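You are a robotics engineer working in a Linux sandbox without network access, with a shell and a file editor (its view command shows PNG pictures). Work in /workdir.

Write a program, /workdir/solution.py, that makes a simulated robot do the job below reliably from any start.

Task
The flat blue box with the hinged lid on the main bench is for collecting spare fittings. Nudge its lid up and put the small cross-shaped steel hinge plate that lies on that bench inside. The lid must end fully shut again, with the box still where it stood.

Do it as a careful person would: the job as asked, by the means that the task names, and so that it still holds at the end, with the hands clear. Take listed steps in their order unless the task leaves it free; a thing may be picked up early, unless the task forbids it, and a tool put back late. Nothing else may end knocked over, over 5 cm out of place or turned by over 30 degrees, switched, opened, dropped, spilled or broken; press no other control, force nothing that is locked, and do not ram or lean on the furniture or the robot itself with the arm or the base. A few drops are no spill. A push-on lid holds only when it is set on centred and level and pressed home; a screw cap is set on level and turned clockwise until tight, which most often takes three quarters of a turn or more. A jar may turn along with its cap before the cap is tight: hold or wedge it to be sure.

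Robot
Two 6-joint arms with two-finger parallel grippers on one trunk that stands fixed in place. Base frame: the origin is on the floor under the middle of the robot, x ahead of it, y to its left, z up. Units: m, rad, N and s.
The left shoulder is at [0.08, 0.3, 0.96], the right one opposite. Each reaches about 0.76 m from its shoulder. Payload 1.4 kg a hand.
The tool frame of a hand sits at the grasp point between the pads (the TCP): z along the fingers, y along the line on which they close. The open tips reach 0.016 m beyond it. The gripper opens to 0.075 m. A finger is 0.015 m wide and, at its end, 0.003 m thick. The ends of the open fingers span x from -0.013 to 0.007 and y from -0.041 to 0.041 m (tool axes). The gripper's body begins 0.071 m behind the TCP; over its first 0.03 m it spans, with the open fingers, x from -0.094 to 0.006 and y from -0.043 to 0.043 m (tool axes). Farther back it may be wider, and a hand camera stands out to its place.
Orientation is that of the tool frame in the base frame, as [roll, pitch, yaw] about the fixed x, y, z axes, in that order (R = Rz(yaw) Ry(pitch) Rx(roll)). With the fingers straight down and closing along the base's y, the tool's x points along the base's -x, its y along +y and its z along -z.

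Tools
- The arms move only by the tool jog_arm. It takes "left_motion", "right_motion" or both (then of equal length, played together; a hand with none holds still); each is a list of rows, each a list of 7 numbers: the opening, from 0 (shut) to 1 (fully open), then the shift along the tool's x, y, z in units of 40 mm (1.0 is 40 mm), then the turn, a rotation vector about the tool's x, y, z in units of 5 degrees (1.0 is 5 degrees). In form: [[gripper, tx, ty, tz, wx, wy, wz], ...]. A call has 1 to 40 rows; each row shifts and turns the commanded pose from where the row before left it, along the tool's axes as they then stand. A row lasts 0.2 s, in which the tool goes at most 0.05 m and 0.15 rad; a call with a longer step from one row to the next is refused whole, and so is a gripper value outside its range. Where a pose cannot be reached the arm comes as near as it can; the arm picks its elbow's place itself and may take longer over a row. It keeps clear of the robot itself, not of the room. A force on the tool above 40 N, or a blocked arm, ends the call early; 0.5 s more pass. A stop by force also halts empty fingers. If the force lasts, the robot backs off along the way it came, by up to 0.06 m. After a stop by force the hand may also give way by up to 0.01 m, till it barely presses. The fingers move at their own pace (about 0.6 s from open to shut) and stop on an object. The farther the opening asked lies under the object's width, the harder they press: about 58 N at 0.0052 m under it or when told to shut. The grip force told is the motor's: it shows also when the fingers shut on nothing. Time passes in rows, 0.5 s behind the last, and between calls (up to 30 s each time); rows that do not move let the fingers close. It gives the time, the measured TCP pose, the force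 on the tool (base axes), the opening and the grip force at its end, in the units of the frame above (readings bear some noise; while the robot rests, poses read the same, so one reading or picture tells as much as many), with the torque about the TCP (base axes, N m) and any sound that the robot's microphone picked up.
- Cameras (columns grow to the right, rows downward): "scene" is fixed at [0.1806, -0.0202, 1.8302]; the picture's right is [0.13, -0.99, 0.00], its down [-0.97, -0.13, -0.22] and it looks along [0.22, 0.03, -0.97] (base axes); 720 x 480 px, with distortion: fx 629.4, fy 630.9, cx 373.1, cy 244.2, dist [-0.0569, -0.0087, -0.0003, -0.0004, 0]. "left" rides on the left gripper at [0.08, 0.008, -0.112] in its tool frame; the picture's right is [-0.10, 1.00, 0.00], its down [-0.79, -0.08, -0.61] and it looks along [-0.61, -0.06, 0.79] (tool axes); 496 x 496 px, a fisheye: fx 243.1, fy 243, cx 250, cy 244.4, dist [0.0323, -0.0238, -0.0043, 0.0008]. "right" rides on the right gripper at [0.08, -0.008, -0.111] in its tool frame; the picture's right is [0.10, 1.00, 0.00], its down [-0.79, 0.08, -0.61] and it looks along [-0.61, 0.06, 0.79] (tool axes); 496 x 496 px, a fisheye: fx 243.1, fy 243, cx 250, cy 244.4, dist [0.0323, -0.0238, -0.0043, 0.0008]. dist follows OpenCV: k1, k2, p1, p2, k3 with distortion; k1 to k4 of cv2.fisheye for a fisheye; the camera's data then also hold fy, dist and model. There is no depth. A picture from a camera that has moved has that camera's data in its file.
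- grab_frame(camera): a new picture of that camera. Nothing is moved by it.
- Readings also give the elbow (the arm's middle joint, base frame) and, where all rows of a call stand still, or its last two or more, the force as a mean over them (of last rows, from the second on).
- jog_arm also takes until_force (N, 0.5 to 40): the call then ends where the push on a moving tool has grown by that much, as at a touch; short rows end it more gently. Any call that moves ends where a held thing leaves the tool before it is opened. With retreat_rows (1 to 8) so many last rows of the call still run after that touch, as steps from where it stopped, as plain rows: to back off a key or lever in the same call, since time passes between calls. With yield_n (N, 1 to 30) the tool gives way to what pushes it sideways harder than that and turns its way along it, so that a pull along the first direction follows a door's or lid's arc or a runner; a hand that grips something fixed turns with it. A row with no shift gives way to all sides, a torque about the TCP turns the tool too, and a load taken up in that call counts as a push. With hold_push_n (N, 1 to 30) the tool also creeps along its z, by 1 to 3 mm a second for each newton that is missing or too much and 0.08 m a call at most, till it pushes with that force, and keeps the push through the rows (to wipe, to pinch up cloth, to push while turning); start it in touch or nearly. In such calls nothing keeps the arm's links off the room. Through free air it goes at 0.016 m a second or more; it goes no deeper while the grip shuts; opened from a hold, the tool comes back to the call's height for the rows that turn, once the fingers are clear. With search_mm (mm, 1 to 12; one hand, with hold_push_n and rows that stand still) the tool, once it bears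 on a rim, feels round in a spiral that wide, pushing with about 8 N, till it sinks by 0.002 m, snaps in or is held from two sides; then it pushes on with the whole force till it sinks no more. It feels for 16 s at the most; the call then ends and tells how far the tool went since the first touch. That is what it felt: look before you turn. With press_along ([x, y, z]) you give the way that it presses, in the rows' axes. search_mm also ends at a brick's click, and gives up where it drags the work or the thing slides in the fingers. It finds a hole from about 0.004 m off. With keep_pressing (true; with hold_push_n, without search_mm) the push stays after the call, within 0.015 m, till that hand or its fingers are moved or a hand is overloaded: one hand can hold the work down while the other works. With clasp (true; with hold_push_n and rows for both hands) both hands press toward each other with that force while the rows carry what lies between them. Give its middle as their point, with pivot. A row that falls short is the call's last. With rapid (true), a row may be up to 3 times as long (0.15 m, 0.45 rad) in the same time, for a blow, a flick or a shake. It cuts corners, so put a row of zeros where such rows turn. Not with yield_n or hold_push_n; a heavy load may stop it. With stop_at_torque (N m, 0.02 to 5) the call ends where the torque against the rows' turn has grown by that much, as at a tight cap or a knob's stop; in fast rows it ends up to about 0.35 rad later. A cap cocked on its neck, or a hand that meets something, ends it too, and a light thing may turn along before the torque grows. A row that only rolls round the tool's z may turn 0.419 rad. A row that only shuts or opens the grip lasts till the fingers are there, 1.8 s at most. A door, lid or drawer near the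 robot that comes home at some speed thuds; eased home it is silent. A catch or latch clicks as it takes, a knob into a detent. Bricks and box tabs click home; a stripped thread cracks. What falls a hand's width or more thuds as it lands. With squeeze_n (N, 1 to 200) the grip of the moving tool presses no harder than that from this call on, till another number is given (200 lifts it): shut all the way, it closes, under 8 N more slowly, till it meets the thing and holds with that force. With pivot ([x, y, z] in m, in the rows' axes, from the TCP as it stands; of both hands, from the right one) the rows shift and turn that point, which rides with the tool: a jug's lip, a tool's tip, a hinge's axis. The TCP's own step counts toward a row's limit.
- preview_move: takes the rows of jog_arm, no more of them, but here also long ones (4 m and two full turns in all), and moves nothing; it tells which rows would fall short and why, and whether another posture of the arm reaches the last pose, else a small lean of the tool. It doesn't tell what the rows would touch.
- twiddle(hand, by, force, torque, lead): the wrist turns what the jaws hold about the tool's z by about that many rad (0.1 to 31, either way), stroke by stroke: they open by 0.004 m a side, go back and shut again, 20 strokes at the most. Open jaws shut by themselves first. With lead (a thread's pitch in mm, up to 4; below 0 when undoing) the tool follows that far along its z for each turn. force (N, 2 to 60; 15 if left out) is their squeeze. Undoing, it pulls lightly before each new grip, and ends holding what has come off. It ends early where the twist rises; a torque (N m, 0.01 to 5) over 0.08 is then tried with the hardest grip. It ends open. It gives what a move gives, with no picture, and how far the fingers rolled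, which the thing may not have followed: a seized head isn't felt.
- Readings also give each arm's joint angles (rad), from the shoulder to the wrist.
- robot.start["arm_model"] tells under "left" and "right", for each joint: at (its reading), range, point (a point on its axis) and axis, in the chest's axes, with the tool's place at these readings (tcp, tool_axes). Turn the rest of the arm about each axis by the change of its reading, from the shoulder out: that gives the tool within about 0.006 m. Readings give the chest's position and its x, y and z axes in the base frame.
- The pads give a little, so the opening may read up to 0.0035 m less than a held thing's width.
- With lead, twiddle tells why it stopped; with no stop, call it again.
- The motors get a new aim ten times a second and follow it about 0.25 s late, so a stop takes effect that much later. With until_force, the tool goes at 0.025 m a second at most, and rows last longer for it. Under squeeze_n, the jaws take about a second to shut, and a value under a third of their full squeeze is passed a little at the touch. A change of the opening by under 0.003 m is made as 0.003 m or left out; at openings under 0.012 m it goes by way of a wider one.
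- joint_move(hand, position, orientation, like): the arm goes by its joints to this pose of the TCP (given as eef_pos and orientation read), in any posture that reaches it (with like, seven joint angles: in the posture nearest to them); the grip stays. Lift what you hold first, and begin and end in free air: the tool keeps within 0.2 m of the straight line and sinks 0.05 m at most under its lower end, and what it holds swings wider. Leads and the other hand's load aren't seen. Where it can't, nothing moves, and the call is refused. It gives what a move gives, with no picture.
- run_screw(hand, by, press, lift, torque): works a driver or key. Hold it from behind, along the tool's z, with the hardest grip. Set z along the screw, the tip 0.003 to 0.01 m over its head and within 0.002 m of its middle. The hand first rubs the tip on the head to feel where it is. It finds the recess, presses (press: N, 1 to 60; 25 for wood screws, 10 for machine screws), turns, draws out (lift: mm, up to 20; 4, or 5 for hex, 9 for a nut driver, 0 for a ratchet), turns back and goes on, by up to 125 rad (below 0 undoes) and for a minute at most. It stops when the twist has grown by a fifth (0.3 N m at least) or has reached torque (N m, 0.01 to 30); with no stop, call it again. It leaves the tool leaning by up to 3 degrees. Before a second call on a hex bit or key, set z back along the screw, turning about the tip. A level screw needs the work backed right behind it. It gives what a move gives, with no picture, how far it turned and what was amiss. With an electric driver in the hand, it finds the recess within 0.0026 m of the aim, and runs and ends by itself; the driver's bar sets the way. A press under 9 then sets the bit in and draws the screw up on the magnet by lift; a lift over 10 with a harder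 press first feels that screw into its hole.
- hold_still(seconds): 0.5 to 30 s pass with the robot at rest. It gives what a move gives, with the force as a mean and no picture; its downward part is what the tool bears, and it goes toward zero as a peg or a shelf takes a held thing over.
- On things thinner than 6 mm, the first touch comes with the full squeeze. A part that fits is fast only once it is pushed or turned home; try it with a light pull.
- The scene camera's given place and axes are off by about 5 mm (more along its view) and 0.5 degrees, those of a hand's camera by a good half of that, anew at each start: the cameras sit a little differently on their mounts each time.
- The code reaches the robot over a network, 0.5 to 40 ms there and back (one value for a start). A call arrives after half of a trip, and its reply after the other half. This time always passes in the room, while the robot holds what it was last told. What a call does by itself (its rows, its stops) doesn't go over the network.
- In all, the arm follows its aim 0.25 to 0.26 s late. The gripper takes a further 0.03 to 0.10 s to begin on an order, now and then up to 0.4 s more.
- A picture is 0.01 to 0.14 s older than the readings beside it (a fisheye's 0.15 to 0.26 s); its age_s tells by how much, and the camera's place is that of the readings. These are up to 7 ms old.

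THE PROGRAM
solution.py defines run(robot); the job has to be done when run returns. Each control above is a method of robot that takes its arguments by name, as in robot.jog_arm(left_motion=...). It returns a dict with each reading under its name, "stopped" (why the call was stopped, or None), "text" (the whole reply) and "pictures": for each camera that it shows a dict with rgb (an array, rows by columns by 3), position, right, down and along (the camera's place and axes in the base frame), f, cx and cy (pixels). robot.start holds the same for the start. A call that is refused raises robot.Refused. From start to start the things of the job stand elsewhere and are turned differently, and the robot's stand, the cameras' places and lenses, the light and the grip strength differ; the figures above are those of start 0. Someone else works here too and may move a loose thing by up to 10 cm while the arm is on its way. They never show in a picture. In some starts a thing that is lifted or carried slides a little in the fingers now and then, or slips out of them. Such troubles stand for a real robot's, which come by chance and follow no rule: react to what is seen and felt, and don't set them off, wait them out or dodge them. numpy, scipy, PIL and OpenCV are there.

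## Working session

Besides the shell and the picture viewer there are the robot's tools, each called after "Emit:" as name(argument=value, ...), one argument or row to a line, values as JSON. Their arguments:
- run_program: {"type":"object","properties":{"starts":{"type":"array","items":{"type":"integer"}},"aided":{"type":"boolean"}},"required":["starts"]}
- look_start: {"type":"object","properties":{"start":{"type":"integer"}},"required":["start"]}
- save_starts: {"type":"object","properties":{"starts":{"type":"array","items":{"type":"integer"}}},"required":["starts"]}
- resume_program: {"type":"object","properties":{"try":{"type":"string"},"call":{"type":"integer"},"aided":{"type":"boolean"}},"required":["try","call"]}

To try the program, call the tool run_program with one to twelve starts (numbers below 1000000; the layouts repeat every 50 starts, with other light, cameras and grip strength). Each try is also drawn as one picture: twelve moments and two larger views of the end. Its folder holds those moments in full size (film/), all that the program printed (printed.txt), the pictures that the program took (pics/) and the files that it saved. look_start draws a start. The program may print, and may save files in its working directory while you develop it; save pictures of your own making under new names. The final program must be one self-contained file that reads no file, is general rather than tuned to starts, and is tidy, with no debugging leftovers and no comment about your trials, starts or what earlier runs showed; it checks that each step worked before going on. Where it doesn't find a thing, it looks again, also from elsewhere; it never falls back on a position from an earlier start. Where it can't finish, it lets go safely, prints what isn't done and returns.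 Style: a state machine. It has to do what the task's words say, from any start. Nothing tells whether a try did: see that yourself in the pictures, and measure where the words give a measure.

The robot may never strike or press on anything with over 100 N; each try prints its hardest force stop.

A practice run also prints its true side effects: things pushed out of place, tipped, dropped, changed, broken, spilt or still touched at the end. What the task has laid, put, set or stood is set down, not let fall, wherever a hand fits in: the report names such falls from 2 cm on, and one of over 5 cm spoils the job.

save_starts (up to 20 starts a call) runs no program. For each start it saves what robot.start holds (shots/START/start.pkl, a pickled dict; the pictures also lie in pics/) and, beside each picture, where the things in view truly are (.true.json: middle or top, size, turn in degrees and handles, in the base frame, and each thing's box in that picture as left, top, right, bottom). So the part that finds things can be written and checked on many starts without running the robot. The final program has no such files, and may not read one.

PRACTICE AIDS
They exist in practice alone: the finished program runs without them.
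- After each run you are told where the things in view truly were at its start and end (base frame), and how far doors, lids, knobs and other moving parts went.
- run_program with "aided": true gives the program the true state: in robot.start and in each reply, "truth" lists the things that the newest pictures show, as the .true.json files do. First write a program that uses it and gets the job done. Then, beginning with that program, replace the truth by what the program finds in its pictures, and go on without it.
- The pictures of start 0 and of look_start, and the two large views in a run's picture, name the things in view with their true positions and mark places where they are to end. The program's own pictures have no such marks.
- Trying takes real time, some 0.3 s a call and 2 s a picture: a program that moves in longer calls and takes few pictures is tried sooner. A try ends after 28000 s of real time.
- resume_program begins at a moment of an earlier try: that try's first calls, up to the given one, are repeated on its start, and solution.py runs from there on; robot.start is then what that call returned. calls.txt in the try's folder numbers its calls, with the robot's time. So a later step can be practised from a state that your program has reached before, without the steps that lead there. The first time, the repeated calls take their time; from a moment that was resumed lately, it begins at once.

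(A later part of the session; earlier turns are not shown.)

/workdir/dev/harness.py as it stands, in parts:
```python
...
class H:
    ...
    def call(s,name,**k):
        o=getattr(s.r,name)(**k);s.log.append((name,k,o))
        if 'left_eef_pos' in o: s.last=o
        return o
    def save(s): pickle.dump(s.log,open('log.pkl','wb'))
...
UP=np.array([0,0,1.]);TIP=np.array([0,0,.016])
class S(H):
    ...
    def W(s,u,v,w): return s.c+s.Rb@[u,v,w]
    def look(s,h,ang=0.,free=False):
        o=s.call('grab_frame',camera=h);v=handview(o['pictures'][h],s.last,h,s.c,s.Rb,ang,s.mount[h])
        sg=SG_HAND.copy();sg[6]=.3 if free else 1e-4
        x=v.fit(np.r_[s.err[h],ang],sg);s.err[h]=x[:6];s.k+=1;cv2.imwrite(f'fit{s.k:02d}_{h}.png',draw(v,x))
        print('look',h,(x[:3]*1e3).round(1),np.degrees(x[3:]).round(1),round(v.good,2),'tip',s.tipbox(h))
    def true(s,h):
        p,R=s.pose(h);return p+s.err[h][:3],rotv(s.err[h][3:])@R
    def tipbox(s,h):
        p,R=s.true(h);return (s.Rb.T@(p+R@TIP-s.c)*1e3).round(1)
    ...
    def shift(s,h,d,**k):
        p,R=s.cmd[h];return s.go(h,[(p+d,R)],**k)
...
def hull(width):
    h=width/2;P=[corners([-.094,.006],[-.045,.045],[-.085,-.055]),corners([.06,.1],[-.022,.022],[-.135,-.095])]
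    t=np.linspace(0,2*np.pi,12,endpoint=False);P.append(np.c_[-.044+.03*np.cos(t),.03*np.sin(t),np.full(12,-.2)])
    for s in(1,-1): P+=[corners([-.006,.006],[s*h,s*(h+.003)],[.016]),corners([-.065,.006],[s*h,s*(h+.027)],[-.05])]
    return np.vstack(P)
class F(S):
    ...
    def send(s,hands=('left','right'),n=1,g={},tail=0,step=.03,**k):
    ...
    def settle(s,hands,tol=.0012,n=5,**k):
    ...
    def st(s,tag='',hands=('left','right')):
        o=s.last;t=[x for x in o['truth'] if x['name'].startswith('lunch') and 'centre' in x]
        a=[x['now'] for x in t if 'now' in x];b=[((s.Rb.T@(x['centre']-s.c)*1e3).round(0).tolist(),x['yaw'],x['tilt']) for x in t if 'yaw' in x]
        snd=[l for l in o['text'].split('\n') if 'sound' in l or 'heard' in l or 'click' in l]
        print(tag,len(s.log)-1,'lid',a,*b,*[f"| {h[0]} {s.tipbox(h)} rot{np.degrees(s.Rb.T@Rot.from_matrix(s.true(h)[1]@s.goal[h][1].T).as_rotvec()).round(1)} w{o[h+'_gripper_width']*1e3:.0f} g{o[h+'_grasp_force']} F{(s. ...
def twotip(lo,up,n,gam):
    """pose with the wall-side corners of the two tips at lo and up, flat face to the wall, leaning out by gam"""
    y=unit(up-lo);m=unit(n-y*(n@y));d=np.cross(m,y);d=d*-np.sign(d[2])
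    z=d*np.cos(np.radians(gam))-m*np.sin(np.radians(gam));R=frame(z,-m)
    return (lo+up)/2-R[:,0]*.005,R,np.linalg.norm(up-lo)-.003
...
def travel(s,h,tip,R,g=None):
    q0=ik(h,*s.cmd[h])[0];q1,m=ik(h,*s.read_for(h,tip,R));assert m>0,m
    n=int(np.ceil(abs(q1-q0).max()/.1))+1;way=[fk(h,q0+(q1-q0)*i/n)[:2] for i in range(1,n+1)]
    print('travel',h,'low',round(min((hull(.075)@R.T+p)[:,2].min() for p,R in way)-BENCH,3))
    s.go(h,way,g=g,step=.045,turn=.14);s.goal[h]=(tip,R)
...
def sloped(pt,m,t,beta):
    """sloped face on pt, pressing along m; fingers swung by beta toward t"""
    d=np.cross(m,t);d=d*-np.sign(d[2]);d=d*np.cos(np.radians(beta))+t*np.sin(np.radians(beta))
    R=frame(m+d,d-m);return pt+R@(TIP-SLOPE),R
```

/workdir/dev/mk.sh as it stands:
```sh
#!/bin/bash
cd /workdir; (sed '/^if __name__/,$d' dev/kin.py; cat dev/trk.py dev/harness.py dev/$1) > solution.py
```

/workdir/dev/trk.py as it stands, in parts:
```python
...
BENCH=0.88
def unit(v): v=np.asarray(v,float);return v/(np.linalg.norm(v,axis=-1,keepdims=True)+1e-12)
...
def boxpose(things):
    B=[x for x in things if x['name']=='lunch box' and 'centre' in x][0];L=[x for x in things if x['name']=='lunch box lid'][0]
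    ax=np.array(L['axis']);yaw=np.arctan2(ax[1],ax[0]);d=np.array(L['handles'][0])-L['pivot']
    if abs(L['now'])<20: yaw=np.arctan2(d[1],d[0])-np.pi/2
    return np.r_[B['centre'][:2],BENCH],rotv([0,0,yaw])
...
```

```bash
cd /workdir; cat dev/trk.py; cat dev/srch.py
```

```text
import numpy as np,cv2
from scipy.spatial.transform import Rotation as Rot
from scipy.ndimage import map_coordinates,gaussian_filter1d
BENCH=0.88
def unit(v): v=np.asarray(v,float);return v/(np.linalg.norm(v,axis=-1,keepdims=True)+1e-12)
def rotv(v): return Rot.from_rotvec(v).as_matrix()
class Cam:
    def __init__(s,pic):
        s.rgb=pic['rgb'];s.p=np.array(pic['position'],float)
        U,_,V=np.linalg.svd(np.c_[pic['right'],pic['down'],pic['along']]);s.R=U@V
        s.K=np.array([[pic['f'],0,pic['cx']],[0,pic.get('fy',pic['f']),pic['cy']],[0,0,1.]]);s.D=np.array(pic['dist'],float);s.fish=pic['model']=='fisheye';s.f=pic['f']
    def rays(s,uv):
        uv=np.asarray(uv,float).reshape(-1,2)
        if s.fish:
            x=(uv-s.K[:2,2])/s.K.diagonal()[:2];rd=np.linalg.norm(x,axis=1)+1e-12;th=rd.copy();k=s.D
            for _ in range(12):
                t=th*th;th=rd/(1+t*(k[0]+t*(k[1]+t*(k[2]+t*k[3]))))
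            return np.c_[x*(np.sin(th)/rd)[:,None],np.cos(th)]
        x=cv2.undistortPoints(uv[:,None],s.K,s.D)[:,0];return unit(np.c_[x,np.ones(len(x))])
    def pix(s,X):
        X=np.asarray(X,float).reshape(-1,3)
        if s.fish:
            r=np.linalg.norm(X[:,:2],axis=1)+1e-12;th=np.minimum(np.arctan2(r,X[:,2]),1.45);t=th*th;k=s.D
            x=X[:,:2]*(th*(1+t*(k[0]+t*(k[1]+t*(k[2]+t*k[3]))))/r)[:,None]
        else:
            x=X[:,:2]/X[:,2:];t=(x*x).sum(1);x=x*(1+t*(s.D[0]+t*(s.D[1]+t*s.D[4])))[:,None]
        return x*s.K.diagonal()[:2]+s.K[:2,2]
def sample(img,P): return map_coordinates(img,[P[...,1],P[...,0]],order=1,mode='nearest')
def rim(X):
    m=unit(X.mean(0));a=unit(np.cross(m,[.3,.9,.1]));b=np.cross(m,a)
    g=np.c_[X@a,X@b]/np.maximum(X@m,1e-3)[:,None]
    return X[cv2.convexHull((g*1000).astype(np.float32),returnPoints=False)[:,0]],m
def cone(X,rays):
    V,m=rim(X);N=unit(np.cross(V,np.roll(V,-1,0)));N*=-np.sign(N@m)[:,None]
    return (rays@N.T).max(1)
def rimpix(cam,X):
    V,_=rim(X);return cam.pix(np.linspace(V,np.roll(V,-1,0),6,endpoint=False,axis=1))
def corners(*spans): return np.array(np.meshgrid(*spans)).reshape(3,-1).T
def gripper_solids(width):
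    h=width/2;out=[corners([-.094,.006],[-.043,.043],[-.085,-.064]),corners([-.075,-.014],[-.03,.03],[-.2,-.085])]
    for s in(1,-1):
        out.append(np.vstack([corners([-.008,.006],[s*h,s*(h+.003)],[.016]),corners([-.065,.006],[s*h,s*(h+.024)],[-.045,-.066])]))
    return out
def gripper_mask(cam,Rm,pm,width):
    m=np.zeros(cam.rgb.shape[:2],np.uint8)
    for S in gripper_solids(width): cv2.fillPoly(m,[rimpix(cam,(S-pm)@Rm).round().astype(np.int32)],1)
    return cv2.dilate(m,cv2.getStructuringElement(cv2.MORPH_ELLIPSE,(13,13)))
def blueness(rgb):
    f=cv2.GaussianBlur(rgb.astype(np.float32),(0,0),0.7)
    return (f[...,2]-f[...,0])/(f[...,2]+f[...,0]+20)
def outline(cam,near,hidden):
    f=cam.rgb.astype(np.float32);c=blueness(cam.rgb);lum=f.mean(2);lit=lum>22
    neutral=np.median(c[420:470,215:285]) if cam.fish else np.percentile(c[lit&(near==0)],75)+.02
    weak=cv2.morphologyEx(((c>neutral+.07)&lit).astype(np.uint8),cv2.MORPH_OPEN,np.ones((3,3)))
    n,lab,st,_=cv2.connectedComponentsWithStats(weak)
    votes=np.bincount(lab[(c>neutral+.18)&(near>0)],minlength=n);votes[0]=0
    d=cv2.GaussianBlur(f[...,2]-f[...,0],(0,0),0.6);out=[np.zeros((0,2))];blue=np.zeros_like(weak)
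    for i in np.nonzero(votes>max(60,.04*votes.max()))[0]:
        blue|=(lab==i)
        ct=max(cv2.findContours((lab==i).astype(np.uint8),cv2.RETR_EXTERNAL,cv2.CHAIN_APPROX_NONE)[0],key=len)[:,0].astype(float)
        sm=gaussian_filter1d(ct,2.5,axis=0,mode='wrap');tg=unit(np.roll(sm,-1,0)-np.roll(sm,1,0));nr=np.c_[-tg[:,1],tg[:,0]]
        s=np.arange(-4,4.01,.25);P=sm[:,None]+nr[:,None]*s[None,:,None];pr=sample(d,P)
        g=np.clip(pr[:,:-1]-pr[:,1:],0,None)**2;pts=sm+nr*((g*(s[:-1]+.125)).sum(1)/(g.sum(1)+1e-9))[:,None]
        robot=(sample(lum,P[:,-1])<100)&(sample(c,P[:,-1])>neutral-.07)
        ok=(pr[:,0]-pr[:,-1]>15)&(sample(lum,P[:,-1])>25)&(pts.min(1)>4)&(pts[:,0]<f.shape[1]-5)&(pts[:,1]<f.shape[0]-5)&(sample(hidden,pts)==0)
        if cam.fish: ok&=~robot&(np.linalg.norm(pts-cam.K[:2,2],axis=1)<250)
        out.append(pts[ok])
    return np.vstack(out)[::2],blue
PAR=np.array([0.0237, 0.008, 0.0068, 0.0059, 0.0005, 0.0673, 0.0022, 0.0731, 0.0028, 0.0101, 0.0381, 0.0231, 0.0345, 0.0722, 0.05, 0.039, 0.0785, 0.0028, 0.0431, -0.0004, -0.0005, 0.0006])
def ring(par,w,d,n=9):
    ph=np.radians(np.linspace(0,90,n));rr=max(par[0]-d*par[11],0.003)
    q=np.c_[.105+par[19]-d-rr+rr*np.cos(ph),.069+par[20]-d-rr+rr*np.sin(ph),np.full(n,w)]
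    return np.vstack([q,q[::-1]*[-1,1,1],q*[-1,-1,1],q[::-1]*[1,-1,1]])
def bar(u0,u1,v,w,r):
    t=np.linspace(0,2*np.pi,10,endpoint=False)
    return np.vstack([np.c_[np.full(10,u),v+r*np.cos(t),w+r*np.sin(t)] for u in(u0,u1)])
HINGE=np.array([0,-.071,.044])
class Shape:
    def __init__(s,par):
        s.base=[np.vstack([ring(par,*r) for r in[(0,par[1]),(.003,par[2]),(.008,par[3]),(par[18]-.0005,par[21])]]),bar(par[15],par[16],-.071,.044,par[17]),bar(-par[16],-par[15],-.071,.044,par[17])]
        s.lid=[np.vstack([ring(par,*r) for r in[(par[18]+.0005,par[4]),(par[5],par[6]),(par[7]-.004,par[8]),(par[7]-.0015,par[9]),(par[7],par[10])]]),bar(-par[12],par[12],par[13],par[14],.003)]
        r=ring(par,par[18],0.0005,5);s.seam=np.vstack([np.linspace(a,b,int(np.linalg.norm(a-b)/.008)+1,endpoint=False) for a,b in zip(r,np.roll(r,-1,0))])
        s.tan=unit(np.roll(s.seam,-1,0)-np.roll(s.seam,1,0));s.nrm=np.cross(s.tan,[0,0,1])
        s.free=~((s.seam[:,1]>.06)&(abs(s.seam[:,0])<.04))&~((s.seam[:,1]<-.06)&(abs(abs(s.seam[:,0])-.06)<.025))
    def parts(s,ang):
        R=rotv([ang,0,0]);return s.base+[(P-HINGE)@R.T+HINGE for P in s.lid]
SHAPE=Shape(PAR)
def jac(f,x,h=1e-4):
    f0=f(x);return f0,np.array([(f(x+h*e)-f0)/h for e in np.eye(len(x))]).T
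class View:
    """x = shift (3), turn (3) of the camera about `about`, lid angle"""
    def __init__(s,cam,about,c,Rb,hidden=None,ang=0.):
        s.cam,s.about,s.c,s.Rb=cam,about,c,Rb;s.hidden=np.zeros(cam.rgb.shape[:2],np.uint8) if hidden is None else hidden
        near=np.zeros_like(s.hidden);R,t=s.pose(np.zeros(7))
        for P in SHAPE.parts(ang): cv2.fillPoly(near,[rimpix(cam,P@R.T+t).round().astype(np.int32)],1)
        s.pts,s.blue=outline(cam,cv2.dilate(near,np.ones((21,21))),s.hidden);s.rays=cam.rays(s.pts) if len(s.pts) else np.zeros((0,3))
        s.si=np.zeros(0,int);s.sr=np.zeros((0,3))
    def pose(s,x):
        D=rotv(x[3:6]);Rc=D@s.cam.R;pc=s.about+x[:3]+D@(s.cam.p-s.about)
        return Rc.T@s.Rb,Rc.T@(s.c-pc)
    def res(s,x,sh=None):
        sh=sh or SHAPE;R,t=s.pose(x)
        a=np.min([cone(P@R.T+t,s.rays) for P in sh.parts(x[6])],0)
        b=(unit(np.cross(sh.seam[s.si]@R.T+t,sh.tan[s.si]@R.T))*s.sr).sum(1)
        return np.r_[a,b]*s.cam.f
    def find_seam(s,x,reach):
        R,t=s.pose(x);X=SHAPE.seam@R.T+t;P=s.cam.pix(X);n=s.cam.pix(X+R[:,2]*.001)-P;px=np.linalg.norm(n,axis=1);n=unit(n)
        tg=np.c_[-n[:,1],n[:,0]];k=np.arange(-reach,reach+.01,.25);lum=s.cam.rgb.astype(np.float32).mean(2)
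        tg=unit(s.cam.pix(X+SHAPE.tan@R.T*.001)-P)
        def prof(o): return np.mean([sample(lum,P[:,None]+n[:,None]*(k+o)[None,:,None]+tg[:,None]*q) for q in(-2,-1,0,1,2)],0)
        m=prof(0);v=(np.minimum(prof(-2.5),prof(2.5))-m)/(m+20);j=v.argmax(1);Q=P+n*k[j][:,None]
        ok=SHAPE.free&((unit(-X)*(SHAPE.nrm@R.T)).sum(1)>.3)&(v.max(1)>.08)&(sample(s.hidden,Q)==0)&(sample(s.blue,Q+4*n)>0)&(sample(s.blue,Q-4*n)>0)&(j>0)&(j<len(k)-1)
        s.si=np.nonzero(ok)[0];s.sp=Q[ok];s.sr=s.cam.rays(Q[ok]) if ok.any() else np.zeros((0,3))
    def solve(s,x,x0,sg,scales):
        for sc in scales:
            r,J=jac(s.res,x);w=1/(1+(r/sc)**2)**2/max(sc,1.5)**2
            A=J.T@(w[:,None]*J)+np.diag(1/sg**2);x=x-np.linalg.solve(A,J.T@(w*r)+(x-x0)/sg**2)
        s.cov=np.linalg.inv(A);return x
    def fit(s,x0,sg,seam=True):
        x=s.solve(x0.copy(),x0,sg,[30,20,14,10,7,5,4,3,2.5,2])
        if seam and s.cam.fish:
            s.find_seam(x,6);x=s.solve(x,x0,sg,[4,3,2]);s.find_seam(x,3)
        x=s.solve(x,x0,sg,[2,1.5,1.5]);r=s.res(x);s.good=np.mean(abs(r)<1.5) if len(r) else 0
        return x
def draw(v,x,Z=2,sh=None):
    im=cv2.resize(v.cam.rgb[...,::-1].copy(),None,fx=Z,fy=Z,interpolation=cv2.INTER_CUBIC);R,t=v.pose(x)
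    for P in (sh or SHAPE).parts(x[6]):
        cv2.polylines(im,[((rimpix(v.cam,P@R.T+t)+.5)*Z*16-8).astype(np.int32)],True,(0,0,255),1,cv2.LINE_AA,4)
    for p in v.pts: cv2.circle(im,tuple(((p+.5)*Z).astype(int)),1,(0,255,0),-1)
    if len(v.si):
        for p in v.sp: cv2.circle(im,tuple(((p+.5)*Z).astype(int)),2,(0,255,255),-1)
    cv2.drawContours(im,[c*Z for c in cv2.findContours(v.hidden,cv2.RETR_LIST,cv2.CHAIN_APPROX_NONE)[0]],-1,(255,0,255),1)
    return im
def boxpose(things):
    B=[x for x in things if x['name']=='lunch box' and 'centre' in x][0];L=[x for x in things if x['name']=='lunch box lid'][0]
    ax=np.array(L['axis']);yaw=np.arctan2(ax[1],ax[0]);d=np.array(L['handles'][0])-L['pivot']
    if abs(L['now'])<20: yaw=np.arctan2(d[1],d[0])-np.pi/2
    return np.r_[B['centre'][:2],BENCH],rotv([0,0,yaw])
def handview(pic,r,hand,c,Rb,ang=0.,mount=np.zeros(3)):
    cam=Cam(pic);p=np.array(r[hand+'_eef_pos']);R=Rot.from_euler('xyz',r[hand+'_orientation']).as_matrix()
    cam.p=cam.p+R@mount
    return View(cam,p,c,Rb,gripper_mask(cam,R.T@cam.R,R.T@(cam.p-p),r[hand+'_gripper_width']),ang)
SG_HAND=np.array([.012]*3+[.07]*3+[1e-4]);SG_SCENE=np.array([.006,.006,.008]+[.01]*3+[1e-4])
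TIP_SEEN=np.array([0.0035,0.0015,0.0178])
def find_tip(cam,Rm,pm,width,side):
    X=TIP_SEEN*[1,side,1]+[0,side*width/2,0]
    P=cam.pix((np.array([X,X+[-.001,side*.003,-.012]])-pm)@Rm);a=unit(P[0]-P[1]);b=np.array([-a[1],a[0]])
    i,j=np.meshgrid(np.arange(-26,14,.25),np.arange(-20,20,.25),indexing='ij')
    lum=sample(cv2.GaussianBlur(cam.rgb.astype(np.float32)[...,0],(0,0),.6),P[0]+i[...,None]*a+j[...,None]*b)
    dark=np.percentile(lum[:40,50:110],30);ground=np.percentile(lum[80:],30)
    if ground<1.35*dark+10: return None
    n,lab=cv2.connectedComponents((lum<(dark+ground)/2).astype(np.uint8))
    k=np.bincount(lab[:20,50:110].ravel(),minlength=n+1)[1:].argmax()+1;m=lab==k;wid=m.sum(1)*.25
    rows=np.nonzero(wid>=2.)[0]
    if not len(rows) or rows[-1]>len(wid)-6 or rows[-1]<40: return None
    e=rows[-1]
    if wid[e-16:e].max()>14: return None
    return P[0]+i[e,0]*a+j[e-12:e+1][m[e-12:e+1]].mean()*b
def mount_shift(pic,r,hand,full=False):
    cam=Cam(pic);p=np.array(r[hand+'_eef_pos']);R=Rot.from_euler('xyz',r[hand+'_orientation']).as_matrix();Rm,pm=R.T@cam.R,R.T@(cam.p-p);w=r[hand+'_gripper_width']
    T=[find_tip(cam,Rm,pm,w,s) for s in(1,-1)]
    if any(t is None for t in T): return None
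    X=np.array([TIP_SEEN*[1,s,1]+[0,s*w/2,0] for s in(1,-1)])
    f=lambda d:np.r_[(cam.pix((X-pm-d)@Rm)-T).ravel()/.6,d/.003]
    d=np.zeros(3)
    for _ in range(3): r0,J=jac(f,d);d=d-np.linalg.lstsq(J,r0,rcond=None)[0]
    return (d,f(d)[:4]*.6,T) if full else d
import sys,json,pickle
exec(open('/workdir/dev/kin.py').read().split("if __name__")[0]);exec(open('/workdir/dev/trk.py').read());exec(open('/workdir/dev/harness.py').read())
def box(n): return boxpose(json.load(open(f'/workdir/shots/{n}/pics/000_scene.true.json'))['things'])
if __name__=='__main__':
  c,Rb=box(0)
  for h,sg in(('left',-1),('right',1)):
    nrm=Rb[:,0]*sg;print(h,nrm)
    for psi in(20,30,40,50):
      for tau in(12,16,20,25):
        for cam in(1,-1):
          R=wallframe(nrm,-sg*psi,tau,cam);tip=c+Rb@[sg*.101,.025,.038];p=tip-R@TIP
          q,m=ik(h,p,R);P=hull(.045)@R.T+p
          if m>0: print(psi,tau,cam,round(m,2),'zmin',((P[:,2]-BENCH)*1e3).min().round(),'wall',np.sort((P-tip)@nrm*1e3)[[0,8]].round(),'ytilt',np.degrees(np.arccos(abs(R[2,1]))).round(),q.round(2))
```

```bash
cd /workdir; cat runs/023_start38/printed.txt | cut -c1-220; python3 -c "
import json
d=json.load(open('shots/38/pics/000_scene.true.json'))
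for t in d['things']: print(t)
print([k for k in d])
"; ls runs/023_start38 runs/023_start38/film
```

```text
travel right low 0.103
look right [2.1 0.8 2.3] [-2.8 -0.7  2.1  0. ] 1.0 tip [ -6.1 -96.8  98.7]
look right [ 1.   3.5 -0.7] [-3.8 -1.3  2.   0. ] 0.54 tip [ -9.  -96.6  56.3]
travel left low 0.085
look left [ 6.1  4.9 -7.2] [-0.6  7.6  3.2  0. ] 1.0 tip [ -4.9 100.2  63.7]
look left [ 6.2  2.  -9.8] [0.1 8.  3.1 0. ] 0.97 tip [-9.5 89.9 23.7]
look left [ 7.5  3.7 -9. ] [ 0.7  8.1  3.  -0. ] 0.98 tip [-9.8 78.3 26.3]
look right [ 3.3  0.9 -1.1] [-3.5 -1.3  2.1  0. ] 0.53 tip [ -5.8 -86.9  49.2]
near 28 lid [-0.0] ([0.0, 0.0, 21.0], 161.0, 0) | l [-9.6 76.5 26. ] rot[0.2 0.3 0.1] w37 g0.1 F[ 5.  1. -0.] | r [ -8.1 -84.8  51.8] rot[ 0.  -0.2 -0.2] w0 g43.7 F[-0. -1. -3.] 
press 29 lid [-0.0] ([-0.0, -2.0, 22.0], 161.0, 0) | l [-12.6  68.5  24.5] rot[-0.9  0.4 -0.2] w37 g0.0 F[ 3.  4. -2.] | r [-10.5 -76.9  53.1] rot[1.  0.6 0.3] w0 g43.4 F[-3. -9. -2.] 
press 30 lid [-0.0] ([0.0, -3.0, 22.0], 162.0, 0) | l [-13.9  65.1  23. ] rot[-1.2  0.6 -0.4] w37 g0.0 F[-1.  8. -1.] | r [-11.3 -75.9  52.8] rot[1.  0.5 0.3] w0 g43.4 F[ -3. -12.   3.] 
press 31 lid [-0.0] ([0.0, -3.0, 22.0], 163.0, 0) | l [-15.7  60.9  22.8] rot[-1.4  0.9 -0.9] w37 g0.2 F[ 1. 15. -3.] | r [-11.3 -75.1  52.6] rot[1.  0.2 0.3] w0 g44.2 F[  3. -10.  10.] 
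press 32 lid [-0.0] ([0.0, -3.0, 22.0], 163.0, 0) | l [-18.8  55.9  20.4] rot[-2.   1.4 -1.5] w37 g0.1 F[ 1. 25. -2.] | r [-12.9 -72.7  52.1] rot[1.2 0.3 0.4] w0 g43.9 F[ -1. -27.  11.] 
open 35 lid [-0.0] ([0.0, -3.0, 22.0], 163.0, 0) | l [-18.4  55.4  17.9] rot[-1.5  2.2 -1.1] w37 g0.0 F[ 5. 25. -3.] 
open 37 lid [-0.0] ([0.0, -3.0, 22.0], 163.0, 0) | l [-16.   55.5  20.5] rot[-0.9  1.9 -1.2] w40 g0.0 F[ 6. 23. -3.] 
open 39 lid [-0.0] ([0.0, -3.0, 22.0], 163.0, 0) | l [-14.3  55.8  22.4] rot[-0.5  1.8 -0.9] w43 g0.1 F[ 4. 21. -2.] 
open 41 lid [-0.0] ([0.0, -3.0, 22.0], 163.0, 0) | l [-14.5  56.1  24.1] rot[-0.4  2.4 -0.5] w42 g0.0 F[ 5. 23. -2.] 
open 43 lid [0.0] ([-1.0, -3.0, 23.0], 163.0, 1) | l [-14.8  56.2  26.1] rot[-0.   2.9 -0.2] w44 g0.1 F[ 3. 21.  3.] 
open 45 lid [0.2] ([-1.0, -3.0, 23.0], 163.0, 2) | l [-15.5  56.3  28.3] rot[0.1 3.7 0.1] w45 g0.1 F[ 1. 21.  3.] 
open 47 lid [3.1] ([1.0, -4.0, 22.0], 162.0, 0) | l [-14.9  56.9  31.1] rot[0.  4.2 0.5] w48 g0.1 F[-1. 19.  6.] 
open 49 lid [4.4] ([0.0, -4.0, 22.0], 162.0, 0) | l [-15.6  57.1  33.5] rot[0.1 4.2 0.8] w51 g0.0 F[-4. 20.  7.] 
end 51 lid [4.4] ([0.0, -4.0, 22.0], 162.0, 0) | l [-15.6  57.1  33.5] rot[0.1 4.2 0.8] w51 g0.0 F[-4. 20.  7.] | r [-11.9 -75.9  52.4] rot[ 0.4 -0.1  0.2] w0 g43.8 F[ -0. -24.  14.] 
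{'name': 'hinge plate', 'centre': [0.505, 0.274, 0.884], 'size': [0.05, 0.036, 0.009], 'yaw': -70.0, 'tilt': 0, 'foot_top_z': [0.88, 0.889], 'box': [200, 217, 233, 241]}
{'name': 'lunch box', 'top': [0.479, 0.034, 0.884], 'size': [0.182, 0.11], 'yaw': 161.0}
{'name': 'round knob', 'centre': [0.535, -0.238, 0.892], 'size': [0.03, 0.03, 0.025], 'yaw': 90.0, 'tilt': 0, 'foot_top_z': [0.88, 0.905], 'box': [524, 196, 543, 215]}
{'name': 'lunch box', 'centre': [0.479, 0.034, 0.901], 'size': [0.21, 0.138, 0.043], 'yaw': 161.0, 'tilt': 0, 'foot_top_z': [0.88, 0.923], 'box': [307, 198, 427, 307]}
{'name': 'lunch box lid', 'centre': [0.48, 0.037, 0.947], 'handles': [[0.502, 0.102, 0.93]], 'moves': 'turns', 'axis': [0.95, -0.32, 0.0], 'pivot': [0.456, -0.033, 0.924], 'now': -0.0, 'shut_open': [0.0, 105.0], 'box': [304, 160, 425, 305]}
{'name': 'filled trim board', 'centre': [0.7, -0.35, 0.889], 'size': [0.24, 0.13, 0.018], 'yaw': -88.0, 'tilt': 0, 'foot_top_z': [0.88, 0.898], 'box': [512, 77, 665, 156]}
{'name': 'freshly glued block', 'centre': [0.41, 0.69, 0.905], 'size': [0.1, 0.046, 0.05], 'yaw': -88.0, 'tilt': 0, 'foot_top_z': [0.88, 0.93]}
{'name': 'freshly glued block', 'centre': [0.47, 0.69, 0.905], 'size': [0.1, 0.046, 0.05], 'yaw': -90.0, 'tilt': 0, 'foot_top_z': [0.88, 0.93]}
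{'name': 'dark pine sample', 'centre': [0.575, 0.64, 0.89], 'size': [0.16, 0.06, 0.02], 'yaw': -87.0, 'tilt': 0, 'foot_top_z': [0.88, 0.9], 'box': [-5, 171, 50, 212]}
{'name': 'middle runner screw', 'centre': [0.74, 0.35, 0.91], 'moves': 'slides', 'axis': [0.0, 0.0, -1.0], 'now': 0.0, 'shut_open': [0.0, 0.014], 'box': [174, 92, 181, 100]}
{'name': 'right runner screw', 'centre': [0.74, 0.24, 0.896], 'moves': 'slides', 'axis': [0.0, 0.0, -1.0], 'now': 0.014, 'shut_open': [0.0, 0.014], 'box': [240, 95, 245, 101]}
{'name': 'mitred return piece', 'centre': [0.67, -0.55, 0.889], 'size': [0.05, 0.07, 0.018], 'yaw': -90.0, 'tilt': 0, 'foot_top_z': [0.88, 0.898], 'box': [685, 109, 724, 150]}
['time_s', 'things']
runs/023_start38:
calls.txt
film
film.png
fit01_right.png
fit02_right.png
fit03_left.png
fit04_left.png
fit05_left.png
fit06_right.png
log.pkl
pics
printed.txt
solution.py

runs/023_start38/film:
00_0s.png
01_7s.png
02_7s.png
03_14s.png
04_19s.png
05_25s.png
06_25s.png
07_30s.png
08_36s.png
09_38s.png
10_38s.png
11_38s.png
```

View /workdir/start0/pics/000_scene.png

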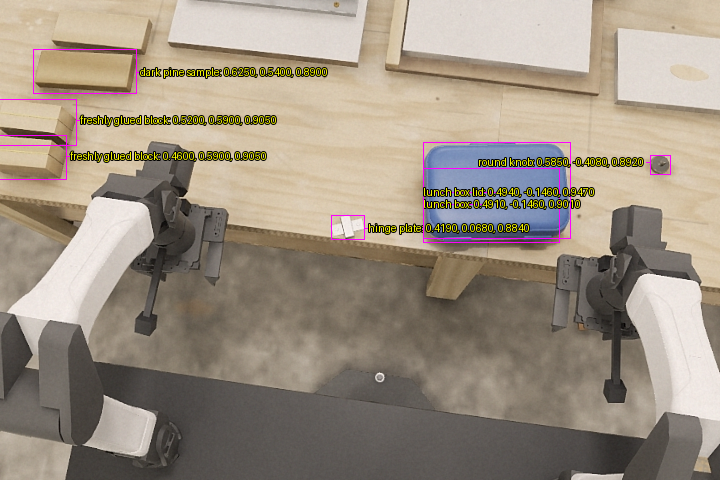

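```bash
cd /workdir; cat > dev/e14.py <<'EOF'
def run(robot):
    h=F(robot);n=h.Rb[:,1];u=h.Rb[:,0];L,Rt='left','right'
    try:
        for a in(L,Rt): h.shift(a,UP*.11)
        lo=h.W(-.022,.0647,.020)
        def pose(w): return twotip(lo,h.W(0.010,.070,w),n,26)
        A,RA,d=pose(.037);m=unit(n-.6*UP);E=h.W(-.02,-.0645,.0695);B,RB=sloped(E,m,u,25)
        for a,t,R,g in((Rt,B-m*.02,RB,0),(L,A+n*.02,RA,d/.075)):
            h.travel(a,t+UP*.10,R,g);h.goal[a]=(t+UP*.04,R);h.send([a]);h.look(a);h.goal[a]=(t,R);h.settle([a]);h.look(a)
        h.goal={L:(A+n*.004,RA),Rt:(B-m*.004,RB)};h.settle([L,Rt]);h.look(L);h.settle([L,Rt])
        h.goal={L:(A,RA),Rt:(B,RB)}
        def load(N):
            f=-n*N;h.wr[L]=np.r_[f,np.cross(lo-h.goal[L][0],f)];b=(n-.6*UP)*N;h.wr[Rt]=np.r_[b,np.cross(E-B,b)]
        for N in(4,10,16): load(N);h.send(n=2)
        h.st('press')
        for w in(.046,.050,.054,.058,.062,.066,.070,.074):
            A,RA,d=pose(w);h.goal[L]=(A,RA);load(16);h.send([L],g={L:d/.075});h.st('open',[L])
        for N in(8,3,0): load(N);h.send(n=2);h.st('unload',[L])
        h.goal[Rt]=(B-m*.04,RB);h.send([Rt]);h.st('brace off',[L])
        h.call('grab_frame',camera=L)
        h.goal[L]=(A+n*.03,RA);h.send([L]);h.st('off',[L]);h.call('hold_still',seconds=2);h.st('wait',[L])
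        h.call('grab_frame',camera=L)
    finally: h.save()
EOF
dev/mk.sh e14.py
```

```text
(no output)
```

Emit:
run_program(
  starts=[38],
  aided=true,
)

```text
start 38: the program ran to its end; ended at 42 s after 43 calls; force stops 0; side effects: none; picture: runs/024_start38/film.png
truly, at the start (base frame, m): hinge plate middle [0.505, 0.274, 0.884], turned -70.0 degrees; lunch box top [0.479, 0.034, 0.884], turned 161.0 degrees; round knob middle [0.535, -0.238, 0.892], turned 90.0 degrees; lunch box middle [0.479, 0.034, 0.901], turned 161.0 degrees; lunch box lid middle [0.48, 0.037, 0.947], turned to -0.0 degrees (shut 0.0, open 105.0); filled trim board middle [0.7, -0.35, 0.889], turned -88.0 degrees; freshly glued block middle [0.41, 0.69, 0.905], turned -88.0 degrees; freshly glued block middle [0.47, 0.69, 0.905], turned -90.0 degrees; dark pine sample middle [0.575, 0.64, 0.89], turned -87.0 degrees; middle runner screw middle [0.74, 0.35, 0.91], slid to 0.0 (shut 0.0, open 0.014); right runner screw middle [0.74, 0.24, 0.896], slid to 0.014 (shut 0.0, open 0.014); mitred return piece middle [0.67, -0.55, 0.889], turned -90.0 degrees
truly, at the end (base frame, m): hinge plate middle [0.505, 0.274, 0.884], turned -70.0 degrees; lunch box lid middle [0.482, 0.033, 0.947], turned to -0.0 degrees (shut 0.0, open 105.0); lunch box middle [0.481, 0.03, 0.902], turned 159.0 degrees; round knob middle [0.535, -0.238, 0.892], turned 90.0 degrees; right runner screw middle [0.74, 0.24, 0.896], slid to 0.014 (shut 0.0, open 0.014); marked drawer front middle [0.74, -0.03, 0.901], turned -90.0 degrees; middle runner screw middle [0.74, 0.35, 0.91], slid to 0.0 (shut 0.0, open 0.014); filled trim board middle [0.7, -0.35, 0.889], turned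 -88.0 degrees; left runner screw middle [0.74, 0.46, 0.91], slid to 0.0 (shut 0.0, open 0.014)
truly, parts that move: lunch box lid turns from 0 (shut) to 105 (open) degrees: -0 at the start, -0 to -0 on the way, -0 at the end; middle runner screw slides from 0 (shut) to 14 (open) mm: 0 at the start, 0 to 0 on the way, 0 at the end; right runner screw slides from 0 (shut) to 14 (open) mm: 14 at the start, 14 to 14 on the way, 14 at the end; left runner screw slides from 0 (shut) to 14 (open) mm: 0 at the start, 0 to 0 on the way, 0 at the end
travel right low 0.103
look right [1.5 1.2 3.2] [-2.7 -0.8  2.   0. ] 1.0 tip [ -6.4 -96.8  99. ]
look right [ 0.6  2.9 -1.1] [-3.7 -1.4  2.   0. ] 0.51 tip [ -9.2 -97.4  56.6]
travel left low 0.082
look left [ 7.4  4.5 -7.6] [-0.7  7.8  3.2  0. ] 1.0 tip [ -0.2 100.3  63. ]
look left [  7.5   4.3 -10.7] [0.  8.2 3.4 0. ] 0.98 tip [-5.5 91.8 22.3]
look left [  7.5   3.  -10.2] [ 0.4  8.1  2.8 -0. ] 0.99 tip [-5.3 74.2 27.6]
press 27 lid [-0.0] ([0.0, -1.0, 22.0], 161.0, 0) | l [-10.3  64.6  21.4] rot[-0.8  0.8 -0.8] w33 g0.1 F[ 0. 12. -0.] | r [-13.4 -71.3  51.9] rot[1.6 0.5 0.8] w0 g43.3 F[ -1. -17.   9.] 
open 28 lid [-0.0] ([0.0, -1.0, 22.0], 161.0, 0) | l [-7.9 63.5 22.3] rot[ 0.5  1.7 -0.2] w39 g0.0 F[ 5. 13.  0.] 
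open 29 lid [0.0] ([-1.0, -0.0, 22.0], 162.0, 1) | l [-8.2 64.1 25.7] rot[0.6 2.8 0.3] w41 g0.0 F[ 2. 11.  4.] 
open 30 lid [0.0] ([-1.0, -0.0, 24.0], 162.0, 2) | l [-9.1 64.7 29.2] rot[0.7 2.9 0.9] w43 g0.2 F[-1. 10.  6.] 
open 31 lid [0.0] ([-1.0, -0.0, 26.0], 163.0, 4) | l [-10.7  64.6  34.4] rot[0.  3.1 1. ] w46 g0.0 F[-3. 10.  8.] 
open 32 lid [0.0] ([-1.0, -0.0, 27.0], 163.0, 5) | l [-10.5  65.1  38.4] rot[-0.7  3.6  1.1] w50 g0.1 F[-6. 11.  9.] 
open 33 lid [-0.0] ([3.0, -3.0, 22.0], 159.0, 0) | l [-5.4 63.9 45.6] rot[-0.4  0.3  0.3] w53 g0.0 F[-2. 11.  4.] 
open 34 lid [-0.0] ([3.0, -3.0, 22.0], 159.0, 0) | l [-5.1 63.7 47.8] rot[ 0.1  0.1 -0.1] w56 g0.0 F[ 1. 11.  4.] 
open 35 lid [-0.0] ([3.0, -3.0, 22.0], 159.0, 0) | l [-4.9 63.4 50.8] rot[ 0.3 -0.2 -0.2] w60 g0.1 F[-2. 11.  3.] 
unload 36 lid [-0.0] ([3.0, -3.0, 22.0], 159.0, 0) | l [-4.6 67.1 51.5] rot[ 0.8 -1.3  0.1] w60 g0.1 F[-2.  4.  4.] 
unload 37 lid [-0.0] ([3.0, -3.0, 22.0], 159.0, 0) | l [-6.3 69.3 53. ] rot[ 0.2 -1.6 -0.3] w60 g0.1 F[-4.  2. -0.] 
unload 38 lid [-0.0] ([3.0, -3.0, 22.0], 159.0, 0) | l [-5.5 72.5 53. ] rot[ 0.2 -1.6 -0. ] w60 g0.1 F[-4. -1.  3.] 
brace off 39 lid [-0.0] ([3.0, -3.0, 22.0], 159.0, 0) | l [-5.5 72.4 53. ] rot[ 0.2 -1.6 -0. ] w60 g0.1 F[-3.  0.  2.] 
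off 41 lid [-0.0] ([3.0, -3.0, 22.0], 159.0, 0) | l [ -6.5 101.4  53.4] rot[ 0.1 -1.5  0.2] w60 g0.1 F[-6. -3.  2.] 
wait 42 lid [-0.0] ([3.0, -3.0, 22.0], 159.0, 0) | l [ -6.4 101.7  53.5] rot[ 0.1 -1.5  0.2] w60 g0.1 F[-4. -3.  1.]
```

```bash
cd /workdir; cat > dev/lg.py <<'EOF'
from srch import *
run=sys.argv[1];lg=pickle.load(open(f'/workdir/runs/{run}/log.pkl','rb'));c,Rb=boxpose(lg[0][2]['truth'])
for i in range(int(sys.argv[2]),min(len(lg),int(sys.argv[3])+1)):
    o=lg[i][2]
    if 'left_eef_pos' not in o: continue
    L=[x for x in o['truth'] if x['name']=='lunch box lid'][0];B=[x for x in o['truth'] if x['name']=='lunch box' and 'centre' in x][0]
    f=lambda p:(Rb.T@(np.array(p)-c)*1e3).round(0)
    print(i,L['now'],'tab',f(L['handles'][0]),'piv',f(L['pivot']),'ax',(Rb.T@L['axis']).round(2),B['tilt'],*[(h[0],(Rb.T@o[h+'_ft_force']).round(0),(Rb.T@o[h+'_wrist_torque']).round(2)) for h in('left','right')],o['left_gripper_width'],o['left_grasp_force'])
EOF
cd dev; python3 lg.py 024_start38 24 36 | sed 's/array//g'; python3 lg.py 023_start38 28 51| sed 's/array//g'
```

```text
24 -0.0 tab [-0. 72. 51.] piv [  0. -72.  45.] ax [1. 0. 0.] 0 ('l', ([ 3.,  0., -1.]), ([-0.02,  0.03, -0.03])) ('r', ([-1., -3., -0.]), ([-0.03, -0.02,  0.05])) 0.0334 0.1
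25 -0.0 tab [-0. 72. 51.] piv [  0. -72.  45.] ax [1. 0. 0.] 0 ('l', ([2., 3., 1.]), ([0.02, 0.05, 0.01])) ('r', ([ -4., -10.,   0.]), ([ 0.13, -0.06,  0.07])) 0.0334 0.0
26 -0.0 tab [-0. 72. 51.] piv [  0. -72.  45.] ax [1. 0. 0.] 0 ('l', ([ 3.,  9., -1.]), ([ 0.08, -0.01, -0.11])) ('r', ([ -1., -10.,   5.]), ([ 0.3 , -0.05,  0.08])) 0.0334 0.0
27 -0.0 tab [-0. 72. 51.] piv [  0. -72.  45.] ax [1. 0. 0.] 0 ('l', ([ 0., 12., -0.]), ([ 0.31, -0.02, -0.07])) ('r', ([ -1., -17.,   9.]), ([0.38, 0.06, 0.1 ])) 0.0334 0.1
28 -0.0 tab [ 0. 71. 51.] piv [  0. -72.  45.] ax [1. 0. 0.] 0 ('l', ([ 5., 13.,  0.]), ([0.58, 0.26, 0.14])) ('r', ([ -1., -16.,   8.]), ([0.23, 0.15, 0.09])) 0.0389 0.0
29 0.0 tab [-1. 71. 52.] piv [  0. -72.  44.] ax [1.   0.01 0.  ] 1 ('l', ([ 2., 11.,  4.]), ([1.32, 0.79, 0.62])) ('r', ([ -1., -13.,  10.]), ([ 0.42, -0.03,  0.12])) 0.0412 0.0
30 0.0 tab [-3. 71. 56.] piv [  0. -72.  44.] ax [1.   0.02 0.  ] 2 ('l', ([-1., 10.,  6.]), ([1.8 , 1.12, 1.  ])) ('r', ([  0., -13.,  10.]), ([0.43, 0.01, 0.11])) 0.0432 0.2
31 0.0 tab [-4. 70. 60.] piv [  0. -73.  44.] ax [1.01 0.03 0.  ] 4 ('l', ([-3., 10.,  8.]), ([1.92, 1.41, 1.16])) ('r', ([ -1., -14.,  11.]), ([0.37, 0.01, 0.05])) 0.0465 0.0
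32 0.0 tab [-2. 69. 63.] piv [  1. -74.  44.] ax [1.   0.02 0.  ] 5 ('l', ([-6., 11.,  9.]), ([1.84, 1.54, 1.28])) ('r', ([ -0., -13.,  10.]), ([0.23, 0.03, 0.09])) 0.0495 0.1
33 -0.0 tab [ 5. 69. 51.] piv [  1. -74.  45.] ax [ 1.   -0.03  0.  ] 0 ('l', ([-2., 11.,  4.]), ([0.68, 0.38, 0.44])) ('r', ([ -0., -13.,  10.]), ([0.3 , 0.01, 0.04])) 0.0531 0.0
34 -0.0 tab [ 5. 69. 51.] piv [  1. -74.  45.] ax [ 1.   -0.03  0.  ] 0 ('l', ([ 1., 11.,  4.]), ([0.67, 0.25, 0.17])) ('r', ([ -0., -13.,  10.]), ([0.34, 0.01, 0.03])) 0.0561 0.0
35 -0.0 tab [ 5. 69. 51.] piv [  1. -74.  45.] ax [ 1.   -0.03  0.  ] 0 ('l', ([-2., 11.,  3.]), ([0.81, 0.36, 0.37])) ('r', ([  1., -13.,  10.]), ([0.27, 0.01, 0.03])) 0.0598 0.1
36 -0.0 tab [ 5. 69. 51.] piv [  1. -74.  45.] ax [ 1.   -0.03  0.  ] 0 ('l', ([-2.,  4.,  4.]), ([0.39, 0.13, 0.2 ])) ('r', ([ 2., -3.,  8.]), ([ 0.18, -0.03, -0.03])) 0.06 0.1
28 -0.0 tab [-0. 72. 50.] piv [ -0. -71.  44.] ax [1. 0. 0.] 0 ('l', ([ 5.,  1., -0.]), ([0.06, 0.04, 0.01])) ('r', ([-0., -1., -3.]), ([ 0.06, -0.04,  0.07])) 0.037 0.1
29 -0.0 tab [-0. 70. 51.] piv [  1. -74.  45.] ax [1. 0. 0.] 0 ('l', ([ 3.,  4., -2.]), ([ 0.04,  0.01, -0.08])) ('r', ([-3., -9., -2.]), ([ 0.13, -0.01,  0.09])) 0.037 0.0
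30 -0.0 tab [-0. 70. 51.] piv [  1. -74.  45.] ax [1.   0.01 0.  ] 0 ('l', ([-1.,  8., -1.]), ([ 0.11, -0.04, -0.1 ])) ('r', ([ -3., -12.,   3.]), ([ 0.24, -0.  ,  0.11])) 0.037 0.0
31 -0.0 tab [-1. 69. 51.] piv [  2. -74.  45.] ax [1.   0.02 0.  ] 0 ('l', ([ 1., 15., -3.]), ([ 0.11, -0.15, -0.25])) ('r', ([  3., -10.,  10.]), ([ 0.14,  0.14, -0.01])) 0.0368 0.2
32 -0.0 tab [-2. 69. 51.] piv [  2. -74.  45.] ax [1.   0.02 0.  ] 0 ('l', ([ 1., 25., -2.]), ([ 0.33, -0.16, -0.31])) ('r', ([ -1., -27.,  11.]), ([0.44, 0.18, 0.16])) 0.0368 0.1
35 -0.0 tab [-2. 69. 51.] piv [  2. -74.  45.] ax [1.01 0.03 0.  ] 0 ('l', ([ 5., 25., -3.]), ([ 0.48, -0.05, -0.29])) ('r', ([  1., -25.,  14.]), ([0.49, 0.2 , 0.15])) 0.0368 0.0
37 -0.0 tab [-2. 69. 51.] piv [  2. -74.  45.] ax [1.01 0.03 0.  ] 0 ('l', ([ 6., 23., -3.]), ([0.83, 0.02, 0.  ])) ('r', ([ -0., -24.,  12.]), ([0.39, 0.13, 0.1 ])) 0.0398 0.0
39 -0.0 tab [-2. 69. 51.] piv [  2. -74.  45.] ax [1.   0.04 0.  ] 0 ('l', ([ 4., 21., -2.]), ([ 0.68, -0.03,  0.01])) ('r', ([  0., -25.,  14.]), ([0.55, 0.09, 0.18])) 0.0426 0.1
41 -0.0 tab [-2. 69. 51.] piv [  2. -74.  45.] ax [1.   0.04 0.  ] 0 ('l', ([ 5., 23., -2.]), ([ 0.87,  0.41, -0.08])) ('r', ([ -1., -24.,  14.]), ([0.48, 0.06, 0.11])) 0.0421 0.0
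43 0.0 tab [-3. 68. 53.] piv [  2. -74.  44.] ax [1.   0.04 0.  ] 1 ('l', ([ 3., 21.,  3.]), ([1.53, 0.82, 0.27])) ('r', ([ -1., -25.,  14.]), ([0.56, 0.06, 0.14])) 0.0439 0.1
45 0.2 tab [-3. 68. 55.] piv [  2. -75.  44.] ax [1.   0.04 0.  ] 2 ('l', ([ 1., 21.,  3.]), ([1.7 , 1.06, 0.38])) ('r', ([  0., -24.,  14.]), ([0.56, 0.04, 0.17])) 0.0453 0.1
47 3.1 tab [-1. 67. 58.] piv [  2. -75.  45.] ax [1.   0.01 0.  ] 0 ('l', ([-1., 19.,  6.]), ([1.87, 1.05, 0.93])) ('r', ([  0., -24.,  14.]), ([0.5 , 0.  , 0.11])) 0.0485 0.1
49 4.4 tab [-1. 67. 61.] piv [  2. -75.  45.] ax [1.   0.02 0.  ] 0 ('l', ([-4., 20.,  7.]), ([2.37, 1.36, 1.09])) ('r', ([ -0., -24.,  14.]), ([ 0.59, -0.02,  0.13])) 0.0506 0.0
```

```bash
cd /workdir; cat >> dev/harness.py <<'EOF'
def lidnow(s):
    t=s.last['truth'];L=[x for x in t if x['name']=='lunch box lid'][0];B=[x for x in t if x['name']=='lunch box' and 'centre' in x][0]
    return L['now'],B['tilt']
def st2(s,tag,h):
    o=s.last;t=o['truth'];L=[x for x in t if x['name']=='lunch box lid'][0];B=[x for x in t if x['name']=='lunch box' and 'centre' in x][0]
    f=lambda v:' '.join('%.0f'%x for x in v)
    snd=[l for l in o['text'].split('\n') if 'sound' in l or 'heard' in l or 'click' in l]
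    print(tag,len(s.log)-1,'lid',L['now'],'tilt',B['tilt'],'tab',f(s.Rb.T@(L['handles'][0]-s.c)*1e3),'tip',f(s.tipbox(h)),'w%.0f'%(o[h+'_gripper_width']*1e3),'F',f(s.Rb.T@o[h+'_ft_force']),'T',f(s.Rb.T@o[h+'_wrist_torque']*10),snd or '')
F.lidnow=lidnow;F.st2=st2
EOF
cat > dev/e14.py <<'EOF'
def run(robot):
    h=F(robot);n=h.Rb[:,1];u=h.Rb[:,0];L,Rt='left','right'
    try:
        for a in(L,Rt): h.shift(a,UP*.11)
        lo=h.W(-.045,.0650,.023)
        def pose(w): return twotip(lo,h.W(0.012,.069,w),n,29)
        A,RA,d=pose(.036);m=unit(n-.6*UP);E=h.W(-.03,-.0645,.0695);B,RB=sloped(E,m,u,25)
        print('clear',[round((hull(pose(w)[2])@pose(w)[1].T+pose(w)[0]-pose(w)[1]@TIP)[:,2].min()-BENCH,3) for w in(.036,.05,.064)])
        for a,t,R,g in((Rt,B-m*.02,RB,0),(L,A+n*.02,RA,d/.075)):
            h.travel(a,t+UP*.10,R,g);h.goal[a]=(t+UP*.04,R);h.send([a]);h.look(a);h.goal[a]=(t,R);h.settle([a])
        h.goal={L:(A+n*.006,RA),Rt:(B-m*.004,RB)};h.settle([L,Rt]);h.look(L);h.settle([L,Rt])
        h.goal={L:(A,RA),Rt:(B,RB)}
        def load(N):
            f=-n*N;h.wr[L]=np.r_[f,np.cross(lo-h.goal[L][0],f)];b=(n-.6*UP)*N;h.wr[Rt]=np.r_[b,np.cross(E-B,b)]
        load(4);h.send(n=2)
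        for N in(10,16,22,28):
            A,RA,d=pose(.036);h.goal[L]=(A,RA);load(N);h.send(n=2,g={L:d/.075});h.st2('press%d'%N,L)
            for w in(.044,.050,.056,.062,.068):
                A,RA,d=pose(w);h.goal[L]=(A,RA);load(N);h.send([L],g={L:d/.075});h.st2('open',L)
                if h.lidnow()[1]>=3: break
            if h.lidnow()[0]>3: break
        for N in(8,3,0): load(N);h.send(n=2)
        h.st2('unload',L)
        h.goal[Rt]=(B-m*.04,RB);h.send([Rt]);h.st2('brace off',L)
        h.call('grab_frame',camera=L)
        h.goal[L]=(A+n*.03,RA);h.send([L]);h.st2('off',L);h.call('hold_still',seconds=2);h.st2('wait',L)
    finally: h.save()
EOF
dev/mk.sh e14.py
```

```text
(no output)
```

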